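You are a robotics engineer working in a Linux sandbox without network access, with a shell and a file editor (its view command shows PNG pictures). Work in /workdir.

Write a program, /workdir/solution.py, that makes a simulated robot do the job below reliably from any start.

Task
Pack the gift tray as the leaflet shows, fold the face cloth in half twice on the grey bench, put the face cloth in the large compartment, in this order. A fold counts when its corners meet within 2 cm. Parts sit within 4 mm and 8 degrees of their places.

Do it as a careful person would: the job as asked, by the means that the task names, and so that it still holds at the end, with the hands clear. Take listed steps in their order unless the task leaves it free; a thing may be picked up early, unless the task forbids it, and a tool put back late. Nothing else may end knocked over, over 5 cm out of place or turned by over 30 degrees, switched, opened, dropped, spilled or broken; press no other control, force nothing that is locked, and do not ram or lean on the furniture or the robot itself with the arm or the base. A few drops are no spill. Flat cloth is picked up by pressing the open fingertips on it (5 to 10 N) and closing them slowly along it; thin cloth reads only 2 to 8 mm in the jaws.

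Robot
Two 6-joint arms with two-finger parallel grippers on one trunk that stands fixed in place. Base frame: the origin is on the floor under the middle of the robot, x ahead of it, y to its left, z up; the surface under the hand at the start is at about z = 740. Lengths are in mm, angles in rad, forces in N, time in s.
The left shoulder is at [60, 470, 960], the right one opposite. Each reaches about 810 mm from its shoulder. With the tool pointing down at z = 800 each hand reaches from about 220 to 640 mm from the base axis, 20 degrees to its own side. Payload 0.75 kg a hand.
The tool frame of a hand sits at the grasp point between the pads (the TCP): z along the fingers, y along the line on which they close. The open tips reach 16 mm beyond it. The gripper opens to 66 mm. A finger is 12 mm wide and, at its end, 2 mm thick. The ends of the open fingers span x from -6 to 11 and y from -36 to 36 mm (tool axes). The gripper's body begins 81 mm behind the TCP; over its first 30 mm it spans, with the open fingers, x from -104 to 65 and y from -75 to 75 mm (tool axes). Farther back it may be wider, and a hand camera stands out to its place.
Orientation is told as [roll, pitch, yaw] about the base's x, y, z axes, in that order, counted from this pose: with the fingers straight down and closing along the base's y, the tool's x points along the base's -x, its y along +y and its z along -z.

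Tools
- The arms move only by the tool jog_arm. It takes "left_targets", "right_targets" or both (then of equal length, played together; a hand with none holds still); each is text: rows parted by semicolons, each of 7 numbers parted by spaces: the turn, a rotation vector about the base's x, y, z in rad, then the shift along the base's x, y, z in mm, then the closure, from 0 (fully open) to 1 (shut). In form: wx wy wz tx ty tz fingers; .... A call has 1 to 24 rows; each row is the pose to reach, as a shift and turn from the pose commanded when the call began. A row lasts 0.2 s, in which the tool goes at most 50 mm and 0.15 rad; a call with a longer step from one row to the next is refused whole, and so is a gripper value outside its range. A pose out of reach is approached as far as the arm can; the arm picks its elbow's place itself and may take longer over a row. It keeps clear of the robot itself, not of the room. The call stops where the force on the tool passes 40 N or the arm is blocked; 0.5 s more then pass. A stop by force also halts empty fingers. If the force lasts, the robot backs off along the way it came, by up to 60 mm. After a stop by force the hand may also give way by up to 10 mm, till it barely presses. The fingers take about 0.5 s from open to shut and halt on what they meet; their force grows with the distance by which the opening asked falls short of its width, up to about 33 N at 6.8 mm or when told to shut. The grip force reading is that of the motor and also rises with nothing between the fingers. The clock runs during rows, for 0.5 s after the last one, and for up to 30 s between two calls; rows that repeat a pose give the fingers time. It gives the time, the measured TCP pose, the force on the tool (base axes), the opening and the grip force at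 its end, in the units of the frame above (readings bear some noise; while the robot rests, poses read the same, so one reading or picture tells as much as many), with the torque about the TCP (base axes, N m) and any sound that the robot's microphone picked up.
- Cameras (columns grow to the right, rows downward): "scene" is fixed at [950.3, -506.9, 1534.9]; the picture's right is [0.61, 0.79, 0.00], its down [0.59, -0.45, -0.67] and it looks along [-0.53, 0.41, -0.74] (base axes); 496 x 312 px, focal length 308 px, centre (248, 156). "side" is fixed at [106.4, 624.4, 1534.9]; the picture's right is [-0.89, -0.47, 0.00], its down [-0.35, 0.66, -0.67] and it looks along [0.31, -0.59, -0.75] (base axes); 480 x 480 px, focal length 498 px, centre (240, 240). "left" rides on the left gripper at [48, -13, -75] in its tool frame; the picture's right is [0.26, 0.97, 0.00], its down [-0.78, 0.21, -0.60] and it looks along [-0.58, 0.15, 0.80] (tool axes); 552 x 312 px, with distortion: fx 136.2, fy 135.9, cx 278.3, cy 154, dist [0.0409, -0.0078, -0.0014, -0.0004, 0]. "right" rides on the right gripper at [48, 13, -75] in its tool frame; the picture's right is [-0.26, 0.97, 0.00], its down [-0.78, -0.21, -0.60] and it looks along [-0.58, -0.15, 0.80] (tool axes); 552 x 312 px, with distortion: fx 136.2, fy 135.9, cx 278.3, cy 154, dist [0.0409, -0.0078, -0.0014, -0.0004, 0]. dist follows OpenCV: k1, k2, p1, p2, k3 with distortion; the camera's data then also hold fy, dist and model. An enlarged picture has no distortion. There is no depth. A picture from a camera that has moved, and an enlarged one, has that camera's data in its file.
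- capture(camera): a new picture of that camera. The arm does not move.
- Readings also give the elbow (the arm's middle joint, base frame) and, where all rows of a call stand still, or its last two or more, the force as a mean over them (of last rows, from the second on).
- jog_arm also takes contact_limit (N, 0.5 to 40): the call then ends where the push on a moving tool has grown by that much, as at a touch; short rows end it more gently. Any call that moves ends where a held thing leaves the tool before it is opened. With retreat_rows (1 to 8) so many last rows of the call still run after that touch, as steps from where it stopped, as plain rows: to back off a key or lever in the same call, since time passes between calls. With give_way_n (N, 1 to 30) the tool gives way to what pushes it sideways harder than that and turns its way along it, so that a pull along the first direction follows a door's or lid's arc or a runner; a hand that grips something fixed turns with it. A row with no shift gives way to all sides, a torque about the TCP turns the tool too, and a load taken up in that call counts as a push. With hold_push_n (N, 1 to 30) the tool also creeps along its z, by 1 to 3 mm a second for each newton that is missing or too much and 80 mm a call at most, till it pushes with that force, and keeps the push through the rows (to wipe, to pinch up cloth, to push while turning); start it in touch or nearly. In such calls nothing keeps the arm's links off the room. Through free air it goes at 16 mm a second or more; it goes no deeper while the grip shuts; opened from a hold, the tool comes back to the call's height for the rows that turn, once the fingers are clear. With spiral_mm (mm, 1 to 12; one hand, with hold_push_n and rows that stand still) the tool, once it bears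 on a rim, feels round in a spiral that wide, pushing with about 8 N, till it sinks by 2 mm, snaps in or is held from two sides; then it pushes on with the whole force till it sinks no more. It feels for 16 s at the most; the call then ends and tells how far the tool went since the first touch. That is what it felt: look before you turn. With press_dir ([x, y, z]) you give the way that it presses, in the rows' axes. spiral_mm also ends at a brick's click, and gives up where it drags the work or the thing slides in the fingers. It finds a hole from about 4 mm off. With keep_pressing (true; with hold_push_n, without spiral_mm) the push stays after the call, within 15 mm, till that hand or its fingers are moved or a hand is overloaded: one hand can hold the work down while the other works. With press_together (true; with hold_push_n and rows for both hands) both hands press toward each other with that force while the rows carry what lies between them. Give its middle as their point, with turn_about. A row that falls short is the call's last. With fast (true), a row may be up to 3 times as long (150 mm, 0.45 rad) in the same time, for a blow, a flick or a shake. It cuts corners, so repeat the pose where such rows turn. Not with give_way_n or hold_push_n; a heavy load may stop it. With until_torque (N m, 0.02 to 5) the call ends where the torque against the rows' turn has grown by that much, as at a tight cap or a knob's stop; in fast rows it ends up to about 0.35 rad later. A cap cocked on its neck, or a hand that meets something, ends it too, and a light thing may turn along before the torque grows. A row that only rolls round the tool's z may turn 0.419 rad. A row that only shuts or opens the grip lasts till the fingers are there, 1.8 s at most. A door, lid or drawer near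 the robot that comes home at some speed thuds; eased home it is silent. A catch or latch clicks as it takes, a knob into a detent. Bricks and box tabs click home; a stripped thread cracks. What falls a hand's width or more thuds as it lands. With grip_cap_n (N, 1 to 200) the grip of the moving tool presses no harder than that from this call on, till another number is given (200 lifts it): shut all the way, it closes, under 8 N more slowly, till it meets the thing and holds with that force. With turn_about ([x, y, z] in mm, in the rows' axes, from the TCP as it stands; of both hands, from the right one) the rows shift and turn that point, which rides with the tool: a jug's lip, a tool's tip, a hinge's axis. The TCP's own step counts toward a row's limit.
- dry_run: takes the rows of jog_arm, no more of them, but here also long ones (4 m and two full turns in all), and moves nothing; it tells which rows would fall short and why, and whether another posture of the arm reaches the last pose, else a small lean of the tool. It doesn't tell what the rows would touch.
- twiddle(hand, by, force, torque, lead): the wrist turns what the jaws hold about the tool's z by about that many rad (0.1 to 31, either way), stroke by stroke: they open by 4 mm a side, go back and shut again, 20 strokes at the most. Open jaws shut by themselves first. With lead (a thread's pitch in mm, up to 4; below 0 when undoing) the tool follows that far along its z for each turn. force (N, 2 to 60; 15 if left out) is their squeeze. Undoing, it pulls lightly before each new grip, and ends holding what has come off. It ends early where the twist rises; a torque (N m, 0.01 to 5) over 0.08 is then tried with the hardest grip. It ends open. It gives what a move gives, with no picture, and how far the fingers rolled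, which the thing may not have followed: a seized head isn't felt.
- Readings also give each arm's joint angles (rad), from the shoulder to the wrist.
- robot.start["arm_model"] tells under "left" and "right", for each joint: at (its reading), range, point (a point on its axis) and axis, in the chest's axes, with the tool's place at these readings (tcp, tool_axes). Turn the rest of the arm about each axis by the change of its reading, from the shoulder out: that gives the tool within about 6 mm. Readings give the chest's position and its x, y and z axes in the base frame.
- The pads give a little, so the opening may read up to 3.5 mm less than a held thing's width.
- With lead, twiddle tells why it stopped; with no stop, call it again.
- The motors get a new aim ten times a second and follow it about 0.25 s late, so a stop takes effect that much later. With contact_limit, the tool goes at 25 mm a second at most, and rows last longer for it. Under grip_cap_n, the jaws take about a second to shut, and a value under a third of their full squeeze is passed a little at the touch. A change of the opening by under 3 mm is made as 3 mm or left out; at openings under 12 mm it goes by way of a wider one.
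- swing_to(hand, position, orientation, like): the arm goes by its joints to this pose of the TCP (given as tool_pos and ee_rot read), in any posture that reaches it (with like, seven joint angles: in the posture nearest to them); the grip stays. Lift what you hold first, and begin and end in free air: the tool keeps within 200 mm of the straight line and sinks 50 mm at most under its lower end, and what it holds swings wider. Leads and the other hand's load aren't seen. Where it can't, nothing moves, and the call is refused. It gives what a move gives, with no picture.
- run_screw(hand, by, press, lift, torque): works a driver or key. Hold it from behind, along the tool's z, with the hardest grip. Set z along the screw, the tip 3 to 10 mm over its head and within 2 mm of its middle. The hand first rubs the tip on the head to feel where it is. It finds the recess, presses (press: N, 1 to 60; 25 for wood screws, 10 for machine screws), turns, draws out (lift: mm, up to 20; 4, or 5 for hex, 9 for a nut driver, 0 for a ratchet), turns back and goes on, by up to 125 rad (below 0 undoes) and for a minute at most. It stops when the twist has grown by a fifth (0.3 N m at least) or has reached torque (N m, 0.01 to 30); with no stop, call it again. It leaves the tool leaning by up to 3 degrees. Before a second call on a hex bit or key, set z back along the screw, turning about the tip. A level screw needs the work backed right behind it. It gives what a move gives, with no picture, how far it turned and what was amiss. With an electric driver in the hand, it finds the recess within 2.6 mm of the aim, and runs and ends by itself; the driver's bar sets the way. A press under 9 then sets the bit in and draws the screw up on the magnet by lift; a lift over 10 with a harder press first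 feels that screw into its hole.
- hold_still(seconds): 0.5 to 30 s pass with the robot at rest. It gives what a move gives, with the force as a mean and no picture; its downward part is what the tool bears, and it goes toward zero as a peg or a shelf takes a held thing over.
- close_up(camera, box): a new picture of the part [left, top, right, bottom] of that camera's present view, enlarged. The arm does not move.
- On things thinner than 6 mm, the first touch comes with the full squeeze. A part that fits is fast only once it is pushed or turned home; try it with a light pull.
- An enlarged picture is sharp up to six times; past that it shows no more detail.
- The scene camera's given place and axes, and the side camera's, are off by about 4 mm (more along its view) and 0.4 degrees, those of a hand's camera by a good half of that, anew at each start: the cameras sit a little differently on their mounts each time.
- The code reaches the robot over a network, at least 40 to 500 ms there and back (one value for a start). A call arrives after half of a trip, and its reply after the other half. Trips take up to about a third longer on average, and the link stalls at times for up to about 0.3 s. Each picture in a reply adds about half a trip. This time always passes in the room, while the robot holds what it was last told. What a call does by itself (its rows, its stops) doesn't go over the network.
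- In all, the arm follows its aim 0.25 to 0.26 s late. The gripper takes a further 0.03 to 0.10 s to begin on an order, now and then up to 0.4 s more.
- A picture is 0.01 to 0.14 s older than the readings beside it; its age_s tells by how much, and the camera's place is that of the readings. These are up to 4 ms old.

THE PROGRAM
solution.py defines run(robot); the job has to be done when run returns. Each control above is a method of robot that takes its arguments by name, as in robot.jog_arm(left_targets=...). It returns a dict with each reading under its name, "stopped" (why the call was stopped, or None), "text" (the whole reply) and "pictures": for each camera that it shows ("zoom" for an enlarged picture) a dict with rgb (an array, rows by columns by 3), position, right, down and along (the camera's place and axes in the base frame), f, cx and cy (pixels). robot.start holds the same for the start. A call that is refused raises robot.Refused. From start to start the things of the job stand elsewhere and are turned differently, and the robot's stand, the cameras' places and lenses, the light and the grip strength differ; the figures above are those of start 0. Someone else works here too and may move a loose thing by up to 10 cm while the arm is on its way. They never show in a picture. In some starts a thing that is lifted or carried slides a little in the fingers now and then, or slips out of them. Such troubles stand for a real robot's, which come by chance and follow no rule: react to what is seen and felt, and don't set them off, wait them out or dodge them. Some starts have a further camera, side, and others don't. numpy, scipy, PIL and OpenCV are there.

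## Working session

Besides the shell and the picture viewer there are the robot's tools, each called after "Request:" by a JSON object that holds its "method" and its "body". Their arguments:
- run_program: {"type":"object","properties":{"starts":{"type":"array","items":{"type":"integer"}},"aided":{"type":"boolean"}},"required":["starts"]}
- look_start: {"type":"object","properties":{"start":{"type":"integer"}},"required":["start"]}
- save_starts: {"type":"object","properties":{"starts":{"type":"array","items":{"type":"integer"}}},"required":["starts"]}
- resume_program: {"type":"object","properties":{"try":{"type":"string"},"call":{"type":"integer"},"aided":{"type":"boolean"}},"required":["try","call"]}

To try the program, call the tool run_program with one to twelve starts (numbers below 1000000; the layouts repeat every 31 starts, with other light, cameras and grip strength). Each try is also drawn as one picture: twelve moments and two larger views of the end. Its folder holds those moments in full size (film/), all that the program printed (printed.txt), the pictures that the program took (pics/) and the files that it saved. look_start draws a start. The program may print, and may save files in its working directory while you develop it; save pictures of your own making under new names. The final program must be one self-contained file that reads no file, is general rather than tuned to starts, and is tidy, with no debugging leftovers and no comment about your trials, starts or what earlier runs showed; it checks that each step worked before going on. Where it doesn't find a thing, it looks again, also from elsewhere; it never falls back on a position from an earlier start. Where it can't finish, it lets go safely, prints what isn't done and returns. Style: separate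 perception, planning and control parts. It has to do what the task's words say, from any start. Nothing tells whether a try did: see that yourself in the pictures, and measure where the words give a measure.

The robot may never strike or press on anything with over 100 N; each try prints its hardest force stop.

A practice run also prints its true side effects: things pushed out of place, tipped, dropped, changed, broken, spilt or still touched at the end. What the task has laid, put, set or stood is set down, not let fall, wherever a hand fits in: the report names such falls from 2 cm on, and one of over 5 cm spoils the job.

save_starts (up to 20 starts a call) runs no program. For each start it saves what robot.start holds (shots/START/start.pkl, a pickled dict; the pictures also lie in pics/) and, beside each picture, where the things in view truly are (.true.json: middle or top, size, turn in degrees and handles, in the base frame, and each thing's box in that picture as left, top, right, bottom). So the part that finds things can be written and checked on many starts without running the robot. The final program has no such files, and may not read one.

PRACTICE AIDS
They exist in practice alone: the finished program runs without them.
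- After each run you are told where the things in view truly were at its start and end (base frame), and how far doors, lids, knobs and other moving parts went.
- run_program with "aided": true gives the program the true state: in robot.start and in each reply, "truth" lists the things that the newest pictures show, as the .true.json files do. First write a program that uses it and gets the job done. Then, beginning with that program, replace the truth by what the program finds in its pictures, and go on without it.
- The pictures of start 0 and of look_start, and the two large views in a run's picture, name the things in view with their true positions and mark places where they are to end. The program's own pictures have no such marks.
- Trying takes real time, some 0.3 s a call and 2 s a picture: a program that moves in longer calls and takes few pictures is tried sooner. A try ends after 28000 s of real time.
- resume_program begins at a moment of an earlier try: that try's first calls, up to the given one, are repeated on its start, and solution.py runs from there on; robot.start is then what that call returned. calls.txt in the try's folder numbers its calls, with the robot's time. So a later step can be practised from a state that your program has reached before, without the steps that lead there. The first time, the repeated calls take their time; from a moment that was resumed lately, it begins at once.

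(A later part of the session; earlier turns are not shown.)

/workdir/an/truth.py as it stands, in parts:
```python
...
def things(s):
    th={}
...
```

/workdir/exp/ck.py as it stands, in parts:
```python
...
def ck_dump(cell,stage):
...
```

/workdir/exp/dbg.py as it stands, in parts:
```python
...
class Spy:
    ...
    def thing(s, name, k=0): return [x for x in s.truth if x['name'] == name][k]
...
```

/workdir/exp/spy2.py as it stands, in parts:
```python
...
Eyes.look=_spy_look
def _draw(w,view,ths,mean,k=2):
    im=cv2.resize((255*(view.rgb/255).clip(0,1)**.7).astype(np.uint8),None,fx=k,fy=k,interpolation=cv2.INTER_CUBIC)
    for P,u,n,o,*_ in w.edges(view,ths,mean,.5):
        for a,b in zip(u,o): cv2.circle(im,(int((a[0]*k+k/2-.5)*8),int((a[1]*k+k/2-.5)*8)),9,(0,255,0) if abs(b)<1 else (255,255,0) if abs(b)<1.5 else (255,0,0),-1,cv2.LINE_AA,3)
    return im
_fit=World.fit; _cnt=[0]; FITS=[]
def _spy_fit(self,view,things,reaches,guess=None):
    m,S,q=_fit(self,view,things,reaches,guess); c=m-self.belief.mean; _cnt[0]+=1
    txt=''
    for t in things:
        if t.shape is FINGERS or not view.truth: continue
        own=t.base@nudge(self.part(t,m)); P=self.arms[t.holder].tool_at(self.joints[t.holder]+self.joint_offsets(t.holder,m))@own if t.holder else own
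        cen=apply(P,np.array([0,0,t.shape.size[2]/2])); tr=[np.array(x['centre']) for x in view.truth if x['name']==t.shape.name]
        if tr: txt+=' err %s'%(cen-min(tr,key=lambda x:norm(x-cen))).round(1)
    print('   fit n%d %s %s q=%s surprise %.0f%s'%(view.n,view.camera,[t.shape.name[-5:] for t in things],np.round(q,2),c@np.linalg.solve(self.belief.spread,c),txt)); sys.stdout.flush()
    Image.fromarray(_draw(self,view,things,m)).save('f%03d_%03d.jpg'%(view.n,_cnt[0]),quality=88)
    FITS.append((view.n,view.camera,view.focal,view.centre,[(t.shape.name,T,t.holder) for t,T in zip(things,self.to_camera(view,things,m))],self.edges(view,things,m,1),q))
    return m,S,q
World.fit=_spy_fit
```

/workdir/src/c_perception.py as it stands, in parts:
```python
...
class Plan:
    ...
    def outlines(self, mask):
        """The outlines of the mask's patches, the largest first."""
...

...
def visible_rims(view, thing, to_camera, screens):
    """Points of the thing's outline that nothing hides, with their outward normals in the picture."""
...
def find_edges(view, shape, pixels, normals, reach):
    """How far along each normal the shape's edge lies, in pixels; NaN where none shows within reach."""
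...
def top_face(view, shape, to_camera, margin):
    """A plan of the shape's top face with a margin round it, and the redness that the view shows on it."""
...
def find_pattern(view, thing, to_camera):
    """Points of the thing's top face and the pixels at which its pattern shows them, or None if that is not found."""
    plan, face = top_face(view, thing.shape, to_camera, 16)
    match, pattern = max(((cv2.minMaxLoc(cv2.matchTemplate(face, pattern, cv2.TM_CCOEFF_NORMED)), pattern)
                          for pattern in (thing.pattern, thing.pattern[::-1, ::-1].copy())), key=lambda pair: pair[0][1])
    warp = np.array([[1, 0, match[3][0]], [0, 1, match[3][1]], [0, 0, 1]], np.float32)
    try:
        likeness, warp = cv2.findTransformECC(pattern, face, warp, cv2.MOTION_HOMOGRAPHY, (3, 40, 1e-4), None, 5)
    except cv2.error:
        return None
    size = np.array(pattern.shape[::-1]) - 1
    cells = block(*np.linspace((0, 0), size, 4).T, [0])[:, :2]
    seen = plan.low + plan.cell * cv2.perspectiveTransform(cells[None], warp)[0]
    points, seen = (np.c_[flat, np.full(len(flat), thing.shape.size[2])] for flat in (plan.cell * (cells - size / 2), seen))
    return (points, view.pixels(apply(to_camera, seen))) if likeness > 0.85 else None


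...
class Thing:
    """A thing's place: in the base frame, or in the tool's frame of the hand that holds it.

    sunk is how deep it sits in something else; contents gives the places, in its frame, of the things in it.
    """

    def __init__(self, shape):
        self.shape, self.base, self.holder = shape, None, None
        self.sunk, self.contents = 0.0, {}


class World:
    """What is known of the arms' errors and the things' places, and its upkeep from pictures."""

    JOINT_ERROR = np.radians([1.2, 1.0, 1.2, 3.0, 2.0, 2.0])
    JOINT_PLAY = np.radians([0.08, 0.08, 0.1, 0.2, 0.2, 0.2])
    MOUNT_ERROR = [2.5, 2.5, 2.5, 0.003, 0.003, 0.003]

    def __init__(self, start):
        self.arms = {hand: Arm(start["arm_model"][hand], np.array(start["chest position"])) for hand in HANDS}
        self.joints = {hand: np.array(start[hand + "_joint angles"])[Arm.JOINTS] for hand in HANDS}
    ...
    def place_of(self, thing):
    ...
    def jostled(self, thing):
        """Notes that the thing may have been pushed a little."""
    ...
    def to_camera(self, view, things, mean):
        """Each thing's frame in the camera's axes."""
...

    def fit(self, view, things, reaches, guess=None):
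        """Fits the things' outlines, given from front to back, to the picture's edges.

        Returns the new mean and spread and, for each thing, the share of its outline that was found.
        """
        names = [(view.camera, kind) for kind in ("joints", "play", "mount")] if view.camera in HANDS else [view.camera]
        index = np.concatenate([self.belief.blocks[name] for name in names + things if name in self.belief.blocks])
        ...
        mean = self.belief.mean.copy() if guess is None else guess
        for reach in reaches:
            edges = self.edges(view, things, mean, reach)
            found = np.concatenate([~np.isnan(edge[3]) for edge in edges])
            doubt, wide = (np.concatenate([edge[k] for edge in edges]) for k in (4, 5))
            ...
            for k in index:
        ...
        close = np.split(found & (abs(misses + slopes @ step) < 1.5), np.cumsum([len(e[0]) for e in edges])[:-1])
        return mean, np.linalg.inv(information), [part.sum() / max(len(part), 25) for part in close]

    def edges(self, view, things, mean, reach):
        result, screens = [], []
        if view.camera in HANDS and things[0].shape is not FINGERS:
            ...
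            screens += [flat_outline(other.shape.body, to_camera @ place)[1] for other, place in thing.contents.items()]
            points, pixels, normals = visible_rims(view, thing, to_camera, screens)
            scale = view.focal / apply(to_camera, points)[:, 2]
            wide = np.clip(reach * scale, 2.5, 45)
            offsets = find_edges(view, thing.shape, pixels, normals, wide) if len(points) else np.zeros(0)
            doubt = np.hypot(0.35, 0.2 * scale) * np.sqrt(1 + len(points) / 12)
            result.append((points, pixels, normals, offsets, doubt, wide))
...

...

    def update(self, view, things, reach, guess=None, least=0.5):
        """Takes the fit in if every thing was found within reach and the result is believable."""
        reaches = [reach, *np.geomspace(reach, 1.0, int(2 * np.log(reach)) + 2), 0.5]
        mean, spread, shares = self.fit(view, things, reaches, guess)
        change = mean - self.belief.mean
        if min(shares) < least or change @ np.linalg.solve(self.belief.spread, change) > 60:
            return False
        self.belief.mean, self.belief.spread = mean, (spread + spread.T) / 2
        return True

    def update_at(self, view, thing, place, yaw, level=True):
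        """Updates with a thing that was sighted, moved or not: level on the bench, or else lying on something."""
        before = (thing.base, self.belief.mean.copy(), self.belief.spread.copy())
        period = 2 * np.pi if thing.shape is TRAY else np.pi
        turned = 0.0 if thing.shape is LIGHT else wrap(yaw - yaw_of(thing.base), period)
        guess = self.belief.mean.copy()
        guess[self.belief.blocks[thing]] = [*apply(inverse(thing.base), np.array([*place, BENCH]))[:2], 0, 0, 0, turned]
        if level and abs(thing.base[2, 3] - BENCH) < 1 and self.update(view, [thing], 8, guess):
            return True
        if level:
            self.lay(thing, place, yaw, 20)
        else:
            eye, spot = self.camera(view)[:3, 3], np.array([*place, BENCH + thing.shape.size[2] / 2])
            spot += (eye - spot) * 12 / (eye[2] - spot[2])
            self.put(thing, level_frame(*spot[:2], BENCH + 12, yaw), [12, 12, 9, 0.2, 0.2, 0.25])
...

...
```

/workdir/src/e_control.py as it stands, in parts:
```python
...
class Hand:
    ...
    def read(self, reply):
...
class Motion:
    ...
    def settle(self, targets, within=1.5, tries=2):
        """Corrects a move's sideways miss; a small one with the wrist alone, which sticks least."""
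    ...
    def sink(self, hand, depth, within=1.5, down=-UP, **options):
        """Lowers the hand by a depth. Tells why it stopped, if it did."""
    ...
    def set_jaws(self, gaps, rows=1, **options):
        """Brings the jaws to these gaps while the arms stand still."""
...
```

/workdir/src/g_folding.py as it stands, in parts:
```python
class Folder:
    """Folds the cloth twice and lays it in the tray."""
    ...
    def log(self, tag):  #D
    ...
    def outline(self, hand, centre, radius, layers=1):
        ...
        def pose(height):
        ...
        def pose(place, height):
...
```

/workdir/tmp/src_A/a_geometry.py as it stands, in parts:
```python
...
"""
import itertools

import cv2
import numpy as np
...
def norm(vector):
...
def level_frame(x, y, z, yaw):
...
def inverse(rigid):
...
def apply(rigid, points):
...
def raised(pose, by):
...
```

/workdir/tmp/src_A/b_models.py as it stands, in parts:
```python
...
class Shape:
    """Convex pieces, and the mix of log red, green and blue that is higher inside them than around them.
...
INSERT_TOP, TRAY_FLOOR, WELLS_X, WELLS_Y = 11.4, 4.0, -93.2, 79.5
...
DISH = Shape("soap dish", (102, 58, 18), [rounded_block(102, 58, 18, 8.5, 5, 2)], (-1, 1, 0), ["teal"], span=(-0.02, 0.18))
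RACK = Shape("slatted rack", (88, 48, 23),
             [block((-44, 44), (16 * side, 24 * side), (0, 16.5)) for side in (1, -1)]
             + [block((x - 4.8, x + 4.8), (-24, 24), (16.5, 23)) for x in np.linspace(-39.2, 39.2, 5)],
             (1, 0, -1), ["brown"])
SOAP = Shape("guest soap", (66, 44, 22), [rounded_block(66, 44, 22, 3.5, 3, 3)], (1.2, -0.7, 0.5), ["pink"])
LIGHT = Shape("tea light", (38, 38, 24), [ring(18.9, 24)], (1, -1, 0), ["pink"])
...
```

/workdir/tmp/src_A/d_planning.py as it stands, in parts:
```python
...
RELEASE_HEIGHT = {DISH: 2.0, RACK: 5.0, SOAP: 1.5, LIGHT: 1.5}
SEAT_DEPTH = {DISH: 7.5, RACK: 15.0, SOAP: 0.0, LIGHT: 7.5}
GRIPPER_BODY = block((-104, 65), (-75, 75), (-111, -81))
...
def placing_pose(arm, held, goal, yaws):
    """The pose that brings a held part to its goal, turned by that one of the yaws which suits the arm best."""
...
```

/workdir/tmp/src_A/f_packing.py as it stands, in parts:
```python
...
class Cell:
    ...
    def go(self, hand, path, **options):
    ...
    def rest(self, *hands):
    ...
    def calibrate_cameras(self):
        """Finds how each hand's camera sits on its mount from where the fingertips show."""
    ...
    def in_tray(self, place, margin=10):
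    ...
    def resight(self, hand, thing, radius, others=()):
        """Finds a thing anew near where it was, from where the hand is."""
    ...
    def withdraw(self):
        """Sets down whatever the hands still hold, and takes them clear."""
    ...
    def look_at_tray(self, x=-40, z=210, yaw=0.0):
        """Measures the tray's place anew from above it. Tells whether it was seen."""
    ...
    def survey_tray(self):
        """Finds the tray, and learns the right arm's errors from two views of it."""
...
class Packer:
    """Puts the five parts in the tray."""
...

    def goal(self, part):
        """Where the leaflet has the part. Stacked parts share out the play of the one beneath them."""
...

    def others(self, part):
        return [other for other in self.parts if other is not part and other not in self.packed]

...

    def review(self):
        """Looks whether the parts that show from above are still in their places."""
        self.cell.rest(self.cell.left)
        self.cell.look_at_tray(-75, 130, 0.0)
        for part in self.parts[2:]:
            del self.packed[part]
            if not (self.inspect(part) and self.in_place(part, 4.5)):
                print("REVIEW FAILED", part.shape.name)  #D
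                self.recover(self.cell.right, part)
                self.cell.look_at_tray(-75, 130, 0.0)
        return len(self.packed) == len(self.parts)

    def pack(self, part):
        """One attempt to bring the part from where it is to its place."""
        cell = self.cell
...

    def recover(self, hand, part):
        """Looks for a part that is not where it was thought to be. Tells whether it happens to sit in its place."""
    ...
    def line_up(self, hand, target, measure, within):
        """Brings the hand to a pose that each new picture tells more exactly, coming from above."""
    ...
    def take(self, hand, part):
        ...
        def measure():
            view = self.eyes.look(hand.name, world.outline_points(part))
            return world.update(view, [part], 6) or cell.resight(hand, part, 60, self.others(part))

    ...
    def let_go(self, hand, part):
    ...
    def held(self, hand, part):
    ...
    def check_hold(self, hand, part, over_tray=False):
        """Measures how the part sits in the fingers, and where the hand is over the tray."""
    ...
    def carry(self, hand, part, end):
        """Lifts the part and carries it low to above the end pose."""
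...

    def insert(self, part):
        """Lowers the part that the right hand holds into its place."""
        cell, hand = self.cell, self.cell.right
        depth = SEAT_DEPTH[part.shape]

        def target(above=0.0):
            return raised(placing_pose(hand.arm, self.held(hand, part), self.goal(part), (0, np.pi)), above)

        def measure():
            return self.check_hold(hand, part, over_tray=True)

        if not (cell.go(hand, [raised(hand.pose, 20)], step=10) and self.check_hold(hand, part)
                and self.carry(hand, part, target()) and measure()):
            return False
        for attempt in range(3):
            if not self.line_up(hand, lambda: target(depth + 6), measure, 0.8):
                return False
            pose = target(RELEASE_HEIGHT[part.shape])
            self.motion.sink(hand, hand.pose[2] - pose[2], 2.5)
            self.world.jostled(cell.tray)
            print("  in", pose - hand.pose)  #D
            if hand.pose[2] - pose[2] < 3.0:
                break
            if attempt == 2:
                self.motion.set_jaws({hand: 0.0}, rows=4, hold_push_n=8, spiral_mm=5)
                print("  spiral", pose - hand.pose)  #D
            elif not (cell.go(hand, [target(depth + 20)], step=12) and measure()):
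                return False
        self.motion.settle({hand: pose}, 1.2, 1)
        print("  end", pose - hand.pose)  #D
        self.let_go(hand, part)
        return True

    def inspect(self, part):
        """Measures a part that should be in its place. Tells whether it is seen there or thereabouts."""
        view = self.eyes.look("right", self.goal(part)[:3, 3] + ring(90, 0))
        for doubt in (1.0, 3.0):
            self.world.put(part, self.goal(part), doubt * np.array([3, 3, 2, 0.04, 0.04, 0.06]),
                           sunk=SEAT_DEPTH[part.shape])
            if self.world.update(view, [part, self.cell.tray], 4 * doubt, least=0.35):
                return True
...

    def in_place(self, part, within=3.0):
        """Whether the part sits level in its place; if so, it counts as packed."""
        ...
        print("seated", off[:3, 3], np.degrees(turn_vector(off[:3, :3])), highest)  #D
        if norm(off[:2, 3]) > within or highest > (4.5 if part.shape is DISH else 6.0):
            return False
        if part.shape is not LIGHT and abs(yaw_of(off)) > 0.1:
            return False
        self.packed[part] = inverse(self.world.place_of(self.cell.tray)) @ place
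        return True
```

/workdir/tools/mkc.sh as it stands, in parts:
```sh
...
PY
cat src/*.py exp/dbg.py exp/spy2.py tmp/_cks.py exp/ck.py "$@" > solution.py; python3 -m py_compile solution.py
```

```bash
cd /workdir; python3 - <<'E'
p='src/b_models.py'; s=open(p).read()
s=s.replace('''RACK = Shape("slatted rack", (88, 48, 23),''','''SLAT_PITCH = 19.6
RACK = Shape("slatted rack", (88, 48, 23),''').replace("for x in np.linspace(-39.2, 39.2, 5)],","for x in SLAT_PITCH * np.arange(-2, 3)],")
open(p,'w').write(s)

p='src/c_perception.py'; s=open(p).read()
s=s.replace('''    sunk is how deep it sits in something else; contents gives the places, in its frame, of the things in it.
''','''    sunk is how deep it sits in something else; contents gives the places, in its frame, of the things in it.
    pattern is the look of its top face, taken from a view in which the share clarity of its outline was found.
''')
s=s.replace('''        self.sunk, self.contents = 0.0, {}
''','''        self.sunk, self.contents = 0.0, {}
        self.pattern, self.clarity = None, 0.0
''')
s=s.replace('''    def fit(self, view, things, reaches, guess=None):
        """Fits the things' outlines, given from front to back, to the picture's edges.
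''','''    def fit(self, view, things, reach, guess=None, by_pattern=True):
        """Fits the things, given from front to back, to the picture: by their patterns, or else by their outlines.
''')
s=s.replace('''        for reach in reaches:
            edges = self.edges(view, things, mean, reach)
''','''        for within in (reach, *np.geomspace(reach, 1.0, int(2 * np.log(reach)) + 2), 0.5):
            edges = self.edges(view, things, mean, within, by_pattern)
''')
s=s.replace('''    def edges(self, view, things, mean, reach):
''','''    def edges(self, view, things, mean, reach, by_pattern):
        """For each thing: its points, their pixels and directions, the offsets found along these, doubts and reaches."""
''')
s=s.replace('''            points, pixels, normals = visible_rims(view, thing, to_camera, screens)
            scale = view.focal / apply(to_camera, points)[:, 2]
            wide = np.clip(reach * scale, 2.5, 45)
            offsets = find_edges(view, thing.shape, pixels, normals, wide) if len(points) else np.zeros(0)
''','''            marks = by_pattern and thing.pattern is not None and find_pattern(view, thing, to_camera)
            points, pixels, normals = marks or visible_rims(view, thing, to_camera, screens)
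            scale = view.focal / apply(to_camera, points)[:, 2]
            wide = np.clip(reach * scale, 2.5, 45)
            offsets = np.zeros(len(points))
            if len(points) and not marks:
                offsets = find_edges(view, thing.shape, pixels, normals, wide)
''')
a=s.index("    def update(self, view, things, reach"); b=s.index("    def update_at(")
s=s[:a]+'''    def update(self, view, things, reach, guess=None, least=0.5):
        """Takes the fit in if every thing was found within reach and the result is believable.

        The soap's pattern is learnt from the clearest view of its outline. The rack may fit better a slat farther on.
        """
        first = things[0]
        learning = first.shape is SOAP and not first.holder and first.clarity < 0.9
        fits = [self.fit(view, things, reach, guess, not learning)]
        if learning and fits[0][2][0] <= first.clarity:
            learning, fits = False, [self.fit(view, things, reach, guess)]
        if first.shape is RACK and 0.3 < fits[0][2][0] < 0.8:
            along = np.eye(len(self.belief.mean))[self.belief.blocks[first][0]]
            fits += [self.fit(view, things, reach, fits[0][0] + side * SLAT_PITCH * along) for side in (1, -1)]
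        mean, spread, shares = max(fits, key=lambda fit: fit[2][0] + 0.08 * (fit is fits[0]))
        change = mean - self.belief.mean
        if min(shares) < least or change @ np.linalg.solve(self.belief.spread, change) > 60:
            return False
        self.belief.mean, self.belief.spread = mean, (spread + spread.T) / 2
        if learning:
            first.pattern = top_face(view, first.shape, self.to_camera(view, [first], mean)[0], -3.5)[1]
            first.clarity = shares[0]
        return True

'''+s[b:]
s=s.replace('''    """Points of the thing's top face and the pixels at which its pattern shows them, or None if that is not found."""''','''    """Points of the thing's top face and the pixels at which its pattern shows them, once along each picture axis."""''')
s=s.replace('''    return (points, view.pixels(apply(to_camera, seen))) if likeness > 0.85 else None
''','''    if likeness < 0.85:
        return None
    return points.repeat(2, axis=0), view.pixels(apply(to_camera, seen)).repeat(2, axis=0), np.tile(np.eye(2), (len(seen), 1))
''')
open(p,'w').write(s)

p='exp/spy2.py'; s=open(p).read()
s=s.replace("def _draw(w,view,ths,mean,k=2):","def _draw(w,view,ths,mean,bp,k=2):").replace("w.edges(view,ths,mean,.5):","w.edges(view,ths,mean,.5,bp):")
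s=s.replace("def _spy_fit(self,view,things,reaches,guess=None):","def _spy_fit(self,view,things,reaches,guess=None,by_pattern=True):").replace("_fit(self,view,things,reaches,guess);","_fit(self,view,things,reaches,guess,by_pattern);")
s=s.replace("_draw(self,view,things,m))","_draw(self,view,things,m,by_pattern))").replace("self.edges(view,things,m,1),q)","None,q)")
open(p,'w').write(s)
E
grep -n "def find_pattern" -A22 src/c_perception.py
```

```text
213:def find_pattern(view, thing, to_camera):
214-    """Points of the thing's top face and the pixels at which its pattern shows them, once along each picture axis."""
215-    plan, face = top_face(view, thing.shape, to_camera, 16)
216-    match, pattern = max(((cv2.minMaxLoc(cv2.matchTemplate(face, pattern, cv2.TM_CCOEFF_NORMED)), pattern)
217-                          for pattern in (thing.pattern, thing.pattern[::-1, ::-1].copy())), key=lambda pair: pair[0][1])
218-    warp = np.array([[1, 0, match[3][0]], [0, 1, match[3][1]], [0, 0, 1]], np.float32)
219-    try:
220-        likeness, warp = cv2.findTransformECC(pattern, face, warp, cv2.MOTION_HOMOGRAPHY, (3, 40, 1e-4), None, 5)
221-    except cv2.error:
222-        return None
223-    size = np.array(pattern.shape[::-1]) - 1
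224-    cells = block(*np.linspace((0, 0), size, 4).T, [0])[:, :2]
225-    seen = plan.low + plan.cell * cv2.perspectiveTransform(cells[None], warp)[0]
226-    points, seen = (np.c_[flat, np.full(len(flat), thing.shape.size[2])] for flat in (plan.cell * (cells - size / 2), seen))
227-    if likeness < 0.85:
228-        return None
229-    return points.repeat(2, axis=0), view.pixels(apply(to_camera, seen)).repeat(2, axis=0), np.tile(np.eye(2), (len(seen), 1))
230-
231-
232-class Belief:
233-    """A Gaussian over named blocks of small corrections."""
234-
235-    def __init__(self):
```

```bash
cd /workdir; python3 - <<'E'
p='src/a_geometry.py'; s=open(p).read()
s=s.replace("import itertools\n","import itertools\nfrom collections import namedtuple\n"); open(p,'w').write(s)
p='src/c_perception.py'; s=open(p).read()
s=s.replace('''class World:
''','''Fit = namedtuple("Fit", "mean spread shares")


class World:
''')
s=s.replace("return mean, np.linalg.inv(information), [part.sum() / max(len(part), 25) for part in close]","return Fit(mean, np.linalg.inv(information), [part.sum() / max(len(part), 25) for part in close])")
a=s.index("        first = things[0]\n"); b=s.index("    def update_at(")
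s=s[:a]+'''        first = things[0]
        learning = first.shape is SOAP and not first.holder and first.clarity < 0.9
        fit = self.fit(view, things, reach, guess, not learning)
        if learning and first.clarity and fit.shares[0] < max(0.85, first.clarity):
            learning, fit = False, self.fit(view, things, reach, guess)
        if first.shape is RACK and 0.3 < fit.shares[0] < 0.8:
            pitch = SLAT_PITCH * np.eye(len(fit.mean))[self.belief.blocks[first][0]]
            for other in [self.fit(view, things, reach, fit.mean + side * pitch) for side in (1, -1)]:
                fit = other if other.shares[0] > fit.shares[0] + 0.08 else fit
        change = fit.mean - self.belief.mean
        if min(fit.shares) < least or change @ np.linalg.solve(self.belief.spread, change) > 60:
            return False
        self.belief.mean, self.belief.spread = fit.mean, (fit.spread + fit.spread.T) / 2
        if learning:
            first.pattern = top_face(view, first.shape, self.to_camera(view, [first], fit.mean)[0], -3.5)[1]
            first.clarity = fit.shares[0]
        return True

'''+s[b:]
s=s.replace('''    size = np.array(pattern.shape[::-1]) - 1
''','''    if likeness < 0.85:
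        return None
    size = np.array(pattern.shape[::-1]) - 1
''').replace('''seen))
    if likeness < 0.85:
        return None
''','''seen))
''')
open(p,'w').write(s)
p='exp/spy2.py'; s=open(p).read()
s=s.replace("    return m,S,q\n","    return Fit(m,S,q)\n"); open(p,'w').write(s)

p='src/f_packing.py'; s=open(p).read()
s=s.replace("cell.resight(hand, part, 60, self.others(part))","cell.resight(hand, part, 115, self.others(part))")
a=s.index("    def insert(self, part):"); b=s.index("    def inspect(self, part):")
s=s[:a]+'''    def insert(self, part):
        """Lowers the part that the right hand holds into its place."""
        cell, hand = self.cell, self.cell.right
        depth = SEAT_DEPTH[part.shape]

        def target(above=0.0):
            return raised(placing_pose(hand.arm, self.held(hand, part), self.goal(part), (0, np.pi)), above)

        def measure():
            return self.check_hold(hand, part, over_tray=True)

        if not (cell.go(hand, [raised(hand.pose, 20)], step=10) and self.check_hold(hand, part)
                and self.carry(hand, part, target()) and measure()):
            return False
        for attempt in range(3):
            if not self.line_up(hand, lambda: target(depth + 6), measure, 0.8 if depth else 1.5):
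                return False
            height = self.seat(hand, lambda: target(RELEASE_HEIGHT[part.shape]), measure)
            if height is None:
                return False
            if height < 3.0 or not depth:
                break
            if attempt == 2:
                self.motion.set_jaws({hand: 0.0}, rows=4, hold_push_n=8, spiral_mm=5)
                print("  spiral", target() - hand.pose)  #D
            elif not (cell.go(hand, [target(depth + 20)], step=12) and measure()):
                return False
        self.let_go(hand, part)
        return True

    def seat(self, hand, target, measure):
        """Sinks to a pose, and corrects what pictures show amiss there. Tells how far above it the hand stays."""
        for attempt in range(4):
            if attempt:
                self.motion.settle({hand: target()}, 0.8, 1)
            height = hand.pose[2] - target()[2]
            if height > 2.0 and attempt < 3:
                self.motion.sink(hand, height, 2.5, contact_limit=20)
            self.world.jostled(self.cell.tray)
            if not measure():
                return None
            miss = target() - hand.pose
            print("  in", miss, hand.push)  #D
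            if miss[2] < -5 or (norm(miss[:2]) < 1.0 + 0.2 * attempt and miss[2] > -2.5):
                break
        return -miss[2]

'''+s[b:]
a=s.index("    def review(self):"); b=s.index("    def pack(self, part):")
s=s[:a]+'''    def review(self):
        """Looks whether the parts that show from above are still in their places, from two sides if in doubt."""
        self.cell.rest(self.cell.left)
        doubtful = self.parts[2:]
        for yaw in (0.0, np.pi / 2):
            if doubtful:
                self.cell.look_at_tray(-75, 130, yaw)
                doubtful = [part for part in doubtful if not (self.inspect(part) and self.in_place(part, 4.5))]
        for part in doubtful:
            print("REVIEW FAILED", part.shape.name)  #D
            self.recover(self.cell.right, part)
        return len(self.packed) == len(self.parts)

'''+s[b:]
s=s.replace('''        """Measures a part that should be in its place. Tells whether it is seen there or thereabouts."""
''','''        """Measures a part that should be in its place. Tells whether it is seen there or thereabouts."""
        self.packed.pop(part, None)
''')
s=s.replace('''    def in_place(self, part, within=3.0):''','''    def in_place(self, part, within=3.2):''')
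s=s.replace('''        if norm(off[:2, 3]) > within or highest > (4.5 if part.shape is DISH else 6.0):
            return False
''','''        in_tray = inverse(self.world.place_of(self.cell.tray)) @ place
        miss = max(norm(in_tray[:2, 3] - spot) for spot in self.spots(part))
        if miss > within or highest > (4.5 if part.shape is DISH else 6.0):
            return False
''').replace('''        self.packed[part] = inverse(self.world.place_of(self.cell.tray)) @ place
''','''        self.packed[part] = in_tray
''')
a=s.index("    def goal(self, part):"); b=s.index("    def others(self, part):")
s=s[:a]+'''    def spots(self, part):
        """Where in the tray the leaflet has the part and, if it is stacked, where the one beneath it is."""
        index = self.parts.index(part)
        spot = np.array([WELLS_X, (0, 0, 0, -WELLS_Y, WELLS_Y)[index]])
        return [spot, self.packed[self.parts[index - 1]][:2, 3]] if part.shape in (RACK, SOAP) else [spot]

    def goal(self, part):
        place = np.mean(self.spots(part), axis=0)
        return self.world.place_of(self.cell.tray) @ level_frame(*place, SEAT_LEVEL[part.shape], np.pi / 2)

'''+s[b:]
open(p,'w').write(s)
p='src/d_planning.py'; s=open(p).read()
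s=s.replace("SEAT_DEPTH = {","SEAT_LEVEL = {DISH: TRAY_FLOOR, RACK: 7.0, SOAP: 30.0, LIGHT: TRAY_FLOOR}\nSEAT_DEPTH = {")
open(p,'w').write(s)
E
cat > exp/p3.py <<'E'
@staged
def run(cell,stage):
    f=Folder(cell); L,R=cell.left,cell.right; p=Packer(cell)
    try:
        cell.calibrate_cameras(); cell.survey_tray(); p.run(); cell.rest(L,R); ck_dump(cell,'packed')
        print('ALL DONE')
    except Trouble as t: print('TROUBLE',t)
    cell.withdraw()
E
tools/mkc.sh exp/p3.py
```

```text
(no output)
```

Request:
{"method": "run_program", "body": {"starts": [2,6], "aided": true}}

```text
start 2: the program ran to its end; ended at 304 s after 211 calls; force stops 0; side effects: none; picture: runs/049_start2/film.png
truly, at the start (base frame, mm): soap dish middle [332.0, 244.0, 749.0], turned 38.0 degrees; slatted rack middle [315.0, 426.0, 751.0], turned 102.0 degrees; guest soap middle [497.0, 172.0, 751.0], turned -167.0 degrees; tea light middle [480.0, 304.0, 752.0], turned 33.0 degrees; tea light middle [517.0, 377.0, 752.0], turned 45.0 degrees; face cloth middle [439.0, -68.0, 761.0], its own corners [[454.0, 7.0, 746.0], [382.0, -65.0, 743.0], [433.0, -209.0, 743.0], [532.0, -2.0, 744.0]], 34% lying open; grey bench top [632.0, -52.0, 740.0], turned -90.0 degrees; large compartment top [477.0, -352.0, 744.0], turned -90.0 degrees; gift tray middle [427.0, -352.0, 754.0], turned -90.0 degrees
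truly, at the end (base frame, mm): soap dish middle [307.0, -321.0, 770.0], turned -174.0 degrees; slatted rack middle [328.0, -300.0, 786.0], turned -26.0 degrees; guest soap middle [497.0, 172.0, 751.0], turned -167.0 degrees; tea light middle [480.0, 304.0, 752.0], turned 33.0 degrees; tea light middle [517.0, 377.0, 752.0], turned 45.0 degrees; face cloth middle [439.0, -68.0, 761.0], its own corners [[454.0, 7.0, 746.0], [382.0, -65.0, 743.0], [433.0, -209.0, 743.0], [532.0, -2.0, 744.0]], 34% lying open; grey bench top [632.0, -52.0, 740.0], turned -90.0 degrees; large compartment top [472.0, -350.0, 744.0], turned -89.0 degrees; gift tray middle [422.0, -351.0, 754.0], turned -89.0 degrees

start 6: the program ran to its end; ended at 411 s after 326 calls; force stops 0; side effects: none; picture: runs/049_start6/film.png
truly, at the start (base frame, mm): soap dish middle [443.0, 152.0, 749.0], turned -110.0 degrees; slatted rack middle [340.0, 263.0, 751.0], turned -92.0 degrees; guest soap middle [519.0, 276.0, 751.0], turned -11.0 degrees; tea light middle [498.0, 359.0, 752.0], turned 132.0 degrees; tea light middle [503.0, 432.0, 752.0], turned 67.0 degrees; face cloth middle [460.0, -46.0, 762.0], its own corners [[503.0, 3.0, 743.0], [407.0, -23.0, 743.0], [407.0, -186.0, 743.0], [539.0, -3.0, 743.0]], 33% lying open; grey bench top [682.0, -52.0, 740.0], turned -90.0 degrees; large compartment top [527.0, -352.0, 744.0], turned -90.0 degrees; gift tray middle [477.0, -352.0, 754.0], turned -90.0 degrees
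truly, at the end (base frame, mm): soap dish middle [381.0, -348.0, 753.0], turned -90.0 degrees; slatted rack middle [381.0, -347.0, 759.0], turned -91.0 degrees; guest soap middle [380.0, -347.0, 782.0], turned -90.0 degrees; tea light middle [378.0, -428.0, 756.0], turned 73.0 degrees; tea light middle [379.0, -267.0, 756.0], turned 5.0 degrees; face cloth middle [460.0, -46.0, 762.0], its own corners [[503.0, 3.0, 743.0], [407.0, -23.0, 743.0], [407.0, -186.0, 743.0], [539.0, -3.0, 743.0]], 33% lying open; grey bench top [682.0, -52.0, 740.0], turned -90.0 degrees; large compartment top [523.0, -348.0, 744.0], turned -90.0 degrees; gift tray middle [473.0, -348.0, 754.0], turned -90.0 degrees
```

```bash
cd /workdir; sed 's/surprise//; s/   fit //' runs/049_start2/out.txt | cut -c1-150 | sed -n '18,200p'
```

```text
n44 left [' dish'] q=[0.92]  0 err [ 5.8  2.8 -0. ]
n47 right [' dish'] q=[0.99]  5 err [ 3.3  1.6 -0. ]
  line [ -6.14   2.89 -78.12  -0.07   0.01   0.03]
n51 right [' dish'] q=[0.84]  1 err [ 3.1  1.4 -0. ]
  line [-1.27 -0.21 -0.54 -0.01 -0.01  0.01]
  down right soap dish [-0.99 -2.36 -2.29 -0.01 -0.01 -0.  ]
  shut [ 0.47  2.87 -0.48  0.   -0.01  0.02] 57.1
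n58 right [' dish'] q=[0.99]  0 err [3.7 0.7 0.5]
n60 right [' dish'] q=[1.]  0 err [ 2.1 -0.9  3. ]
n60 right [' dish', ' tray'] q=[1.   0.95]  1 err [ 1.  -1.3  2.3] err [ 0.  -2.3  0. ]
  line [ -4.23  -2.25 -31.65  -0.01  -0.    -0.03]
n64 right [' dish'] q=[0.99]  0 err [ 0.4 -2.1  1.6]
n64 right [' dish', ' tray'] q=[1.   0.98]  1 err [-0.3 -2.2  2. ] err [-0.4 -2.4  0. ]
  line [-0.37  0.5  -1.48  0.   -0.   -0.01]
n66 right [' dish'] q=[0.99]  0 err [ 0.9 -2.1  1.9]
n66 right [' dish', ' tray'] q=[0.99 0.99]  1 err [ 0.9 -2.   2.2] err [-0.7 -2.2  0. ]
  in [-1.78 -0.41 -1.28 -0.   -0.    0.  ] 3.0
n68 right [' dish'] q=[0.98]  0 err [ 0.6 -2.6  2.9]
n68 right [' dish', ' tray'] q=[0.98 0.99]  0 err [ 0.5 -2.6  2.9] err [-1.1 -2.6  0. ]
  in [ 0.2   0.72 -0.93 -0.    0.01 -0.  ] 3.5
n71 right [' dish', ' tray'] q=[0.99 1.  ]  4 err [ 0.3 -2.5  3.5] err [-0.  -2.5 -0. ]
seated [-0.74  1.43  3.58] [-0.41  0.62  0.03] 4.297257880085044
n76 left [' rack'] q=[0.88]  2 err [1.8 4.6 0.5]
  line [ 26.5   30.43 -91.49  -0.04   0.01   0.01]
n78 left [' rack'] q=[0.98]  1 err [1.3 4.7 0.5]
  line [-0.55 -0.57  0.85  0.01 -0.    0.  ]
  down left slatted rack [-0.05 -1.83  0.26  0.   -0.    0.  ]
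  shut [-0.07 -1.83  1.04  0.   -0.    0.  ] 47.3
n83 left [' rack'] q=[0.96]  1 err [ 2.6  4.3 -1.3]
n85 left [' rack'] q=[0.93]  0 err [3.5 0.6 1. ]
relay [294.38 -56.   740.  ] [-2.96 -1.38 -0.72  0.   -0.01 -0.01]
n90 left [' rack'] q=[0.99]  1 err [2.4 1.4 0.5]
n93 right [' rack'] q=[0.97]  1 err [2.1 1.1 0.5]
  line [  2.2   -0.78 -81.14  -0.01   0.01   0.02]
n97 right [' rack'] q=[0.96]  1 err [2.  1.  0.5]
  line [-2.58 -2.01  0.9   0.   -0.01 -0.02]
n100 right [' rack'] q=[0.95]  0 err [2.  1.  0.5]
  line [ 1.78  0.68  2.73  0.    0.01 -0.  ]
  down right slatted rack [ 6.2   2.65  0.17 -0.01  0.02  0.01]
  shut [-1.55 -1.35  0.8  -0.   -0.02 -0.  ] 47.3
n107 right [' rack'] q=[0.95]  1 err [ 1.4  0.4 -0.5]
n109 right [' rack'] q=[0.71]  0 err [0.9 0.1 2.5]
n109 right [' rack'] q=[0.12]  24 err [1.  7.5 2.9]
n109 right [' rack'] q=[0.21]  103 err [  0.3 -15.1   0.4]
n109 right [' rack', ' tray'] q=[0.71 0.9 ]  2 err [-0.1 -0.3  1.4] err [-0.4 -2.   0. ]
n109 right [' rack', ' tray'] q=[0.71 0.9 ]  2 err [-0.1 -0.3  1.4] err [-0.4 -2.   0. ]
n109 right [' rack', ' tray'] q=[0.71 0.9 ]  2 err [-0.1 -0.3  1.4] err [-0.4 -2.   0. ]
  line [ -4.19  -3.96 -22.     0.01   0.    -0.02]
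n113 right [' rack'] q=[0.93]  0 err [ 0.4 -1.7  0.7]
n113 right [' rack', ' tray'] q=[0.93 0.98]  1 err [ 0.7 -1.8  0.9] err [-0.5 -2.1  0. ]
  line [ 0.84  0.67 -0.46  0.01  0.    0.  ]
n116 right [' rack'] q=[0.91]  0 err [ 1.  -1.4  1.3]
n116 right [' rack', ' tray'] q=[0.91 0.99]  0 err [ 1.1 -1.4  1.4] err [-0.5 -2.1  0. ]
  line [-0.59  0.18  0.08 -0.01 -0.    0.  ]
STOP 117 stopped in row 3 (right hand): the force on the tool changed by as much as was asked; the commanded pose now lies on the row's line, as far a
n118 right [' rack'] q=[0.9]  1 err [ 0.3 -1.3  0.7]
n118 right [' rack', ' tray'] q=[0.91 0.98]  0 err [ 0.3 -1.3  0.9] err [-0.2 -2.   0. ]
  in [-6.42 -1.9  -9.43 -0.   -0.03  0.  ] 8.2
n120 right [' rack'] q=[0.89]  0 err [-0.3 -0.7 -0.6]
n120 right [' rack', ' tray'] q=[0.88 0.95]  1 err [-0.6 -1.  -0.8] err [-0.4 -2.2  0. ]
  line [ 3.29  1.84 -9.78  0.01  0.01  0.01]
n124 right [' rack'] q=[0.92]  0 err [ 1.2 -2.1  0.7]
n124 right [' rack', ' tray'] q=[0.92 0.98]  0 err [ 1.3 -2.   0.8] err [-0.5 -2.3  0. ]
  line [-1.71  0.82 -2.39 -0.01 -0.    0.  ]
n127 right [' rack'] q=[0.89]  0 err [ 0.5 -1.6  0.5]
n127 right [' rack', ' tray'] q=[0.9  0.97]  0 err [ 0.4 -1.6  0.4] err [-0.5 -2.3  0. ]
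  line [ 1.18  0.4  -1.95  0.    0.01 -0.  ]
n129 right [' rack'] q=[0.9]  0 err [ 0.1 -2.1 -0.2]
n129 right [' rack', ' tray'] q=[0.91 0.97]  0 err [ 0.1 -2.  -0.1] err [-0.6 -2.4  0. ]
  line [-0.64 -0.26 -1.44  0.   -0.   -0.  ]
n132 right [' rack'] q=[0.85]  3 err [ 0.4 -1.3 -0.3]
n132 right [' rack', ' tray'] q=[0.86 0.98]  1 err [ 0.6 -1.2  0.3] err [-0.4 -2.2  0. ]
  in [-3.01 -2.89 -7.91  0.   -0.02 -0.  ] 22.6
n134 right [' rack'] q=[0.88]  0 err [ 0.8 -0.8  0.3]
n134 right [' rack', ' tray'] q=[0.88 0.63]  17 err [ 3.5 -0.1  0.8] err [ 3.6 -2.8 -0. ]
  line [ 5.2   2.92 -4.37 -0.01  0.02  0.03]
n137 right [' rack'] q=[0.83]  0 err [ 2.8 -0.3  1.4]
n137 right [' rack', ' tray'] q=[0.83 0.85]  3 err [ 3.3 -0.4  1.1] err [ 3.2 -2.6  0. ]
  line [-1.98  0.06 -5.7  -0.01 -0.01  0.02]
n141 right [' rack'] q=[0.88]  0 err [ 2.7 -1.5  0.7]
n141 right [' rack', ' tray'] q=[0.89 0.95]  3 err [ 3.5 -1.2  0.6] err [ 2.9 -2.6  0. ]
  line [-1.49  0.75  1.79 -0.   -0.02 -0.  ]
n144 right [' rack'] q=[0.88]  0 err [ 2.7 -1.   0.5]
n144 right [' rack', ' tray'] q=[0.88 0.95]  1 err [ 2.8 -0.9  0.3] err [ 2.9 -2.7  0. ]
  line [-0.84  0.33  2.06 -0.   -0.02 -0.  ]
n147 right [' rack'] q=[0.87]  3 err [ 3.2 -1.3 -0.1]
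n147 right [' rack', ' tray'] q=[0.86 0.95]  1 err [ 3.3 -1.2  0.3] err [ 2.3 -2.5 -0. ]
  in [-3.01 -1.38 -7.89 -0.01 -0.04 -0.  ] 24.6
STOP 148 stopped in row 4 (right hand): it sank and bears again, or is held from two sides; the commanded pose is now the measured one
  spiral [ 7.81  2.3  -4.98 -0.01  0.07  0.02]
n151 right [' rack', ' tray'] q=[0.23 0.63]  5 err [  0.4   9.6 -71.6] err [ 1.1 -3.8  0. ]
n151 right [' rack', ' tray'] q=[0.28 0.63]  7 err [ -9.9   1.1 -62.5] err [ 1.2 -3.4 -0. ]
LOST slatted rack [ 322.57 -358.47  827.1     1.58   -0.12    0.03] 61.5
n155 right [' rack'] q=[0.36]  0 err [  13.   -88.8 -159.6]
n155 right [' rack'] q=[0.38]  1 err [  12.3  -87.3 -159.5]
n155 right [' rack'] q=[0.23]  1 err [  19.1 -102.  -155.3]
n155 right [' rack'] q=[0.25]  1 err [ -21.6   64.4 -162.9]
n155 right [' rack'] q=[0.22]  1 err [ 107.6  -10.3 -150.4]
n157 right [' rack'] q=[0.33]  6 err [  -7.   -49.4 -162. ]
n157 right [' rack'] q=[0.31]  9 err [  -7.6  -33.5 -165.6]
n157 right [' rack'] q=[0.3]  4 err [  -6.7  -64.8 -162. ]
n157 right [' rack'] q=[0.15]  1 err [ -14.7   29.3 -158. ]
n157 right [' rack'] q=[0.24]  1 err [ -29.3   92.  -154.2]
LOST slatted rack [ 598.25 -291.64  826.41    0.13    0.8     0.1 ] 65.6
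n189 right [' rack'] q=[0.32]  2 err [218.7  15.5 -27.3]
n189 right [' rack'] q=[0.26]  2 err [219.8  29.8 -19.2]
n189 right [' rack'] q=[0.32]  2 err [219.5  12.8 -20.7]
TROUBLE not found: slatted rack
real 445 sim 304
```

```bash
cd /workdir; sed 's/surprise//; s/   fit //' runs/049_start6/out.txt | cut -c1-150 | grep -B1 -E "^  in|seated|STOP|not|spiral" | grep -v "^--"
```

```text
n62 right [' dish', ' tray'] q=[0.93 0.97]  0 err [ 0.9 -3.   2.1] err [ 2.  -2.7  0. ]
  in [-0.05  1.12 -0.98 -0.   -0.   -0.  ] 5.9
n64 right [' dish', ' tray'] q=[0.93 0.98]  0 err [ 0.5 -3.4  1.7] err [ 2.4 -2.8  0.1]
  in [ 0.65  1.56 -0.6   0.   -0.   -0.  ] 10.4
n66 right [' dish', ' tray'] q=[0.95 1.  ]  0 err [ 1.1 -4.3  1.7] err [ 2.6 -2.5  0. ]
  in [ 0.31  1.61 -0.63  0.   -0.   -0.01] 16.6
n68 right [' dish', ' tray'] q=[0.94 0.99]  0 err [ 1.6 -4.2  2.1] err [ 1.9 -3.4  0. ]
  in [ 0.08  1.71 -1.04 -0.   -0.   -0.01] 13.4
n71 right [' dish', ' tray'] q=[0.96 0.99]  22 err [ 5.6 -3.5  0.4] err [ 5.6 -4.3  0. ]
seated [ 0.2  -1.2   0.44] [0.23 0.56 0.44] 1.0230123868845562
n120 right [' rack', ' tray'] q=[0.9  0.98]  0 err [ 2.1 -4.1  0.8] err [ 3.2 -3.4  0.1]
  in [-0.48 -0.04  0.72  0.01  0.   -0.  ] 3.2
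n123 right [' rack', ' tray'] q=[0.86 0.99]  1 err [ 2.3 -2.5  0.9] err [ 3.  -3.7  0.1]
seated [ 2.19 -0.86  1.38] [-0.06 -1.06 -0.49] 2.2193032007462645
n167 right [' soap', ' tray'] q=[1.   0.98]  0 err [ 1.7 -4.1 -1. ] err [ 1.2 -3.7  0.1]
  in [ 0.02  1.38  0.64  0.01 -0.01 -0.  ] 2.6
n169 right [' soap', ' tray'] q=[1.   0.98]  0 err [ 2.  -4.1 -1.2] err [ 1.3 -3.7  0.1]
  in [-0.25 -0.73  0.85  0.   -0.02 -0.01] 2.7
n172 right [' soap', ' tray'] q=[1. 1.]  1 err [ 2.  -2.8 -2.1] err [ 1.1 -4.1  0.1]
seated [ 2.22 -0.38 -1.27] [-0.27  0.43 -0.28] -0.9253451301684501
n187 right [' soap', ' tray'] q=[1. 1.]  0 err [ 2.2 -5.3 -1.2] err [ 1.2 -4.   0.1]
  in [ 0.52 -0.75 -1.1  -0.   -0.   -0.  ] 2.7
n190 right [' soap', ' tray'] q=[1.   0.98]  1 err [ 2.1 -3.6 -2.1] err [ 1.3 -4.4  0.1]
seated [ 2.61  0.67 -1.32] [-0.18  0.5   0.11] -0.9744248315478816
n206 right [' soap', ' tray'] q=[1. 1.]  0 err [ 2.4 -4.  -1. ] err [ 1.3 -4.3  0.1]
  in [-0.63  0.76 -1.33 -0.01 -0.01 -0.  ] 1.7
n209 right [' soap', ' tray'] q=[0.95 1.  ]  1 err [ 1.5 -3.1  0.8] err [ 1.4 -4.4  0.1]
seated [0.15 0.5  1.59] [ 0.36 -0.07  0.41] 1.7708286760522218
n260 right ['light', ' tray'] q=[0.9  0.73]  0 err [ 0.4 -2.4  0.8] err [ 1.  -4.3  0.2]
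  in [-1.12 -0.79  0.89  0.01 -0.01 -0.02] 11.9
n262 right ['light', ' tray'] q=[0.83 0.73]  0 err [ 0.9 -2.6  0.7] err [ 0.8 -3.9  0.2]
  in [ 0.15 -0.29  0.98 -0.01 -0.   -0.01] 6.1
n265 right ['light', ' tray'] q=[0.9  0.82]  0 err [ 0.5 -2.3 -0.2] err [ 1.  -4.   0.2]
seated [ 0.56  0.82 -0.4 ] [ 0.33  0.06 -0.52] -0.2884493516511885
n310 right ['light', ' tray'] q=[0.88 0.93]  1 err [ 2.7 -3.5  0.7] err [ 1.2 -2.6  0.2]
  in [-0.41  1.91 -0.94 -0.01 -0.01  0.  ] 4.1
n312 right ['light', ' tray'] q=[0.9 0.9]  0 err [ 2.9 -2.7  1.1] err [ 1.2 -4.   0.2]
  in [ 0.06 -1.64 -0.35  0.   -0.01 -0.01] 2.9
n314 right ['light', ' tray'] q=[0.86 0.9 ]  1 err [ 3.2 -3.2  1.8] err [ 1.2 -2.1  0.2]
  in [-0.08  2.93  0.03  0.   -0.01 -0.  ] 1.6
n316 right ['light', ' tray'] q=[0.81 0.91]  1 err [ 3.  -3.   1.2] err [ 1.5 -4.2  0.2]
  in [ 0.23 -1.67  0.59  0.01 -0.02 -0.01] 5.6
n319 right ['light', ' tray'] q=[0.8  0.99]  1 err [ 3.5 -2.9  0.2] err [ 1.5 -4.5  0.2]
seated [ 1.98 -0.29 -0.08] [0.06 0.21 0.06] -0.01111120940105198
n322 right [' soap', ' tray'] q=[1.   0.87]  0 err [ 1.3 -3.8 -0.1] err [ 0.9 -5.   0.2]
seated [-0.48  0.15  0.72] [-0.02  0.35  0.32] 0.9236615144568476
n323 right ['light', ' tray'] q=[1.   0.94]  4 err [ 0.3 -3.2  2.3] err [ 1.1 -4.7  0.2]
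seated [-1.06  1.45  2.13] [-0.16  3.26  0.29] 3.204554242794223
n324 right ['light', ' tray'] q=[0.99 0.89]  2 err [ 2.8 -3.   1. ] err [ 1.1 -5.   0.2]
seated [2.41 0.49 0.79] [ 0.61 -1.63  0.3 ] 1.367084927451009
```

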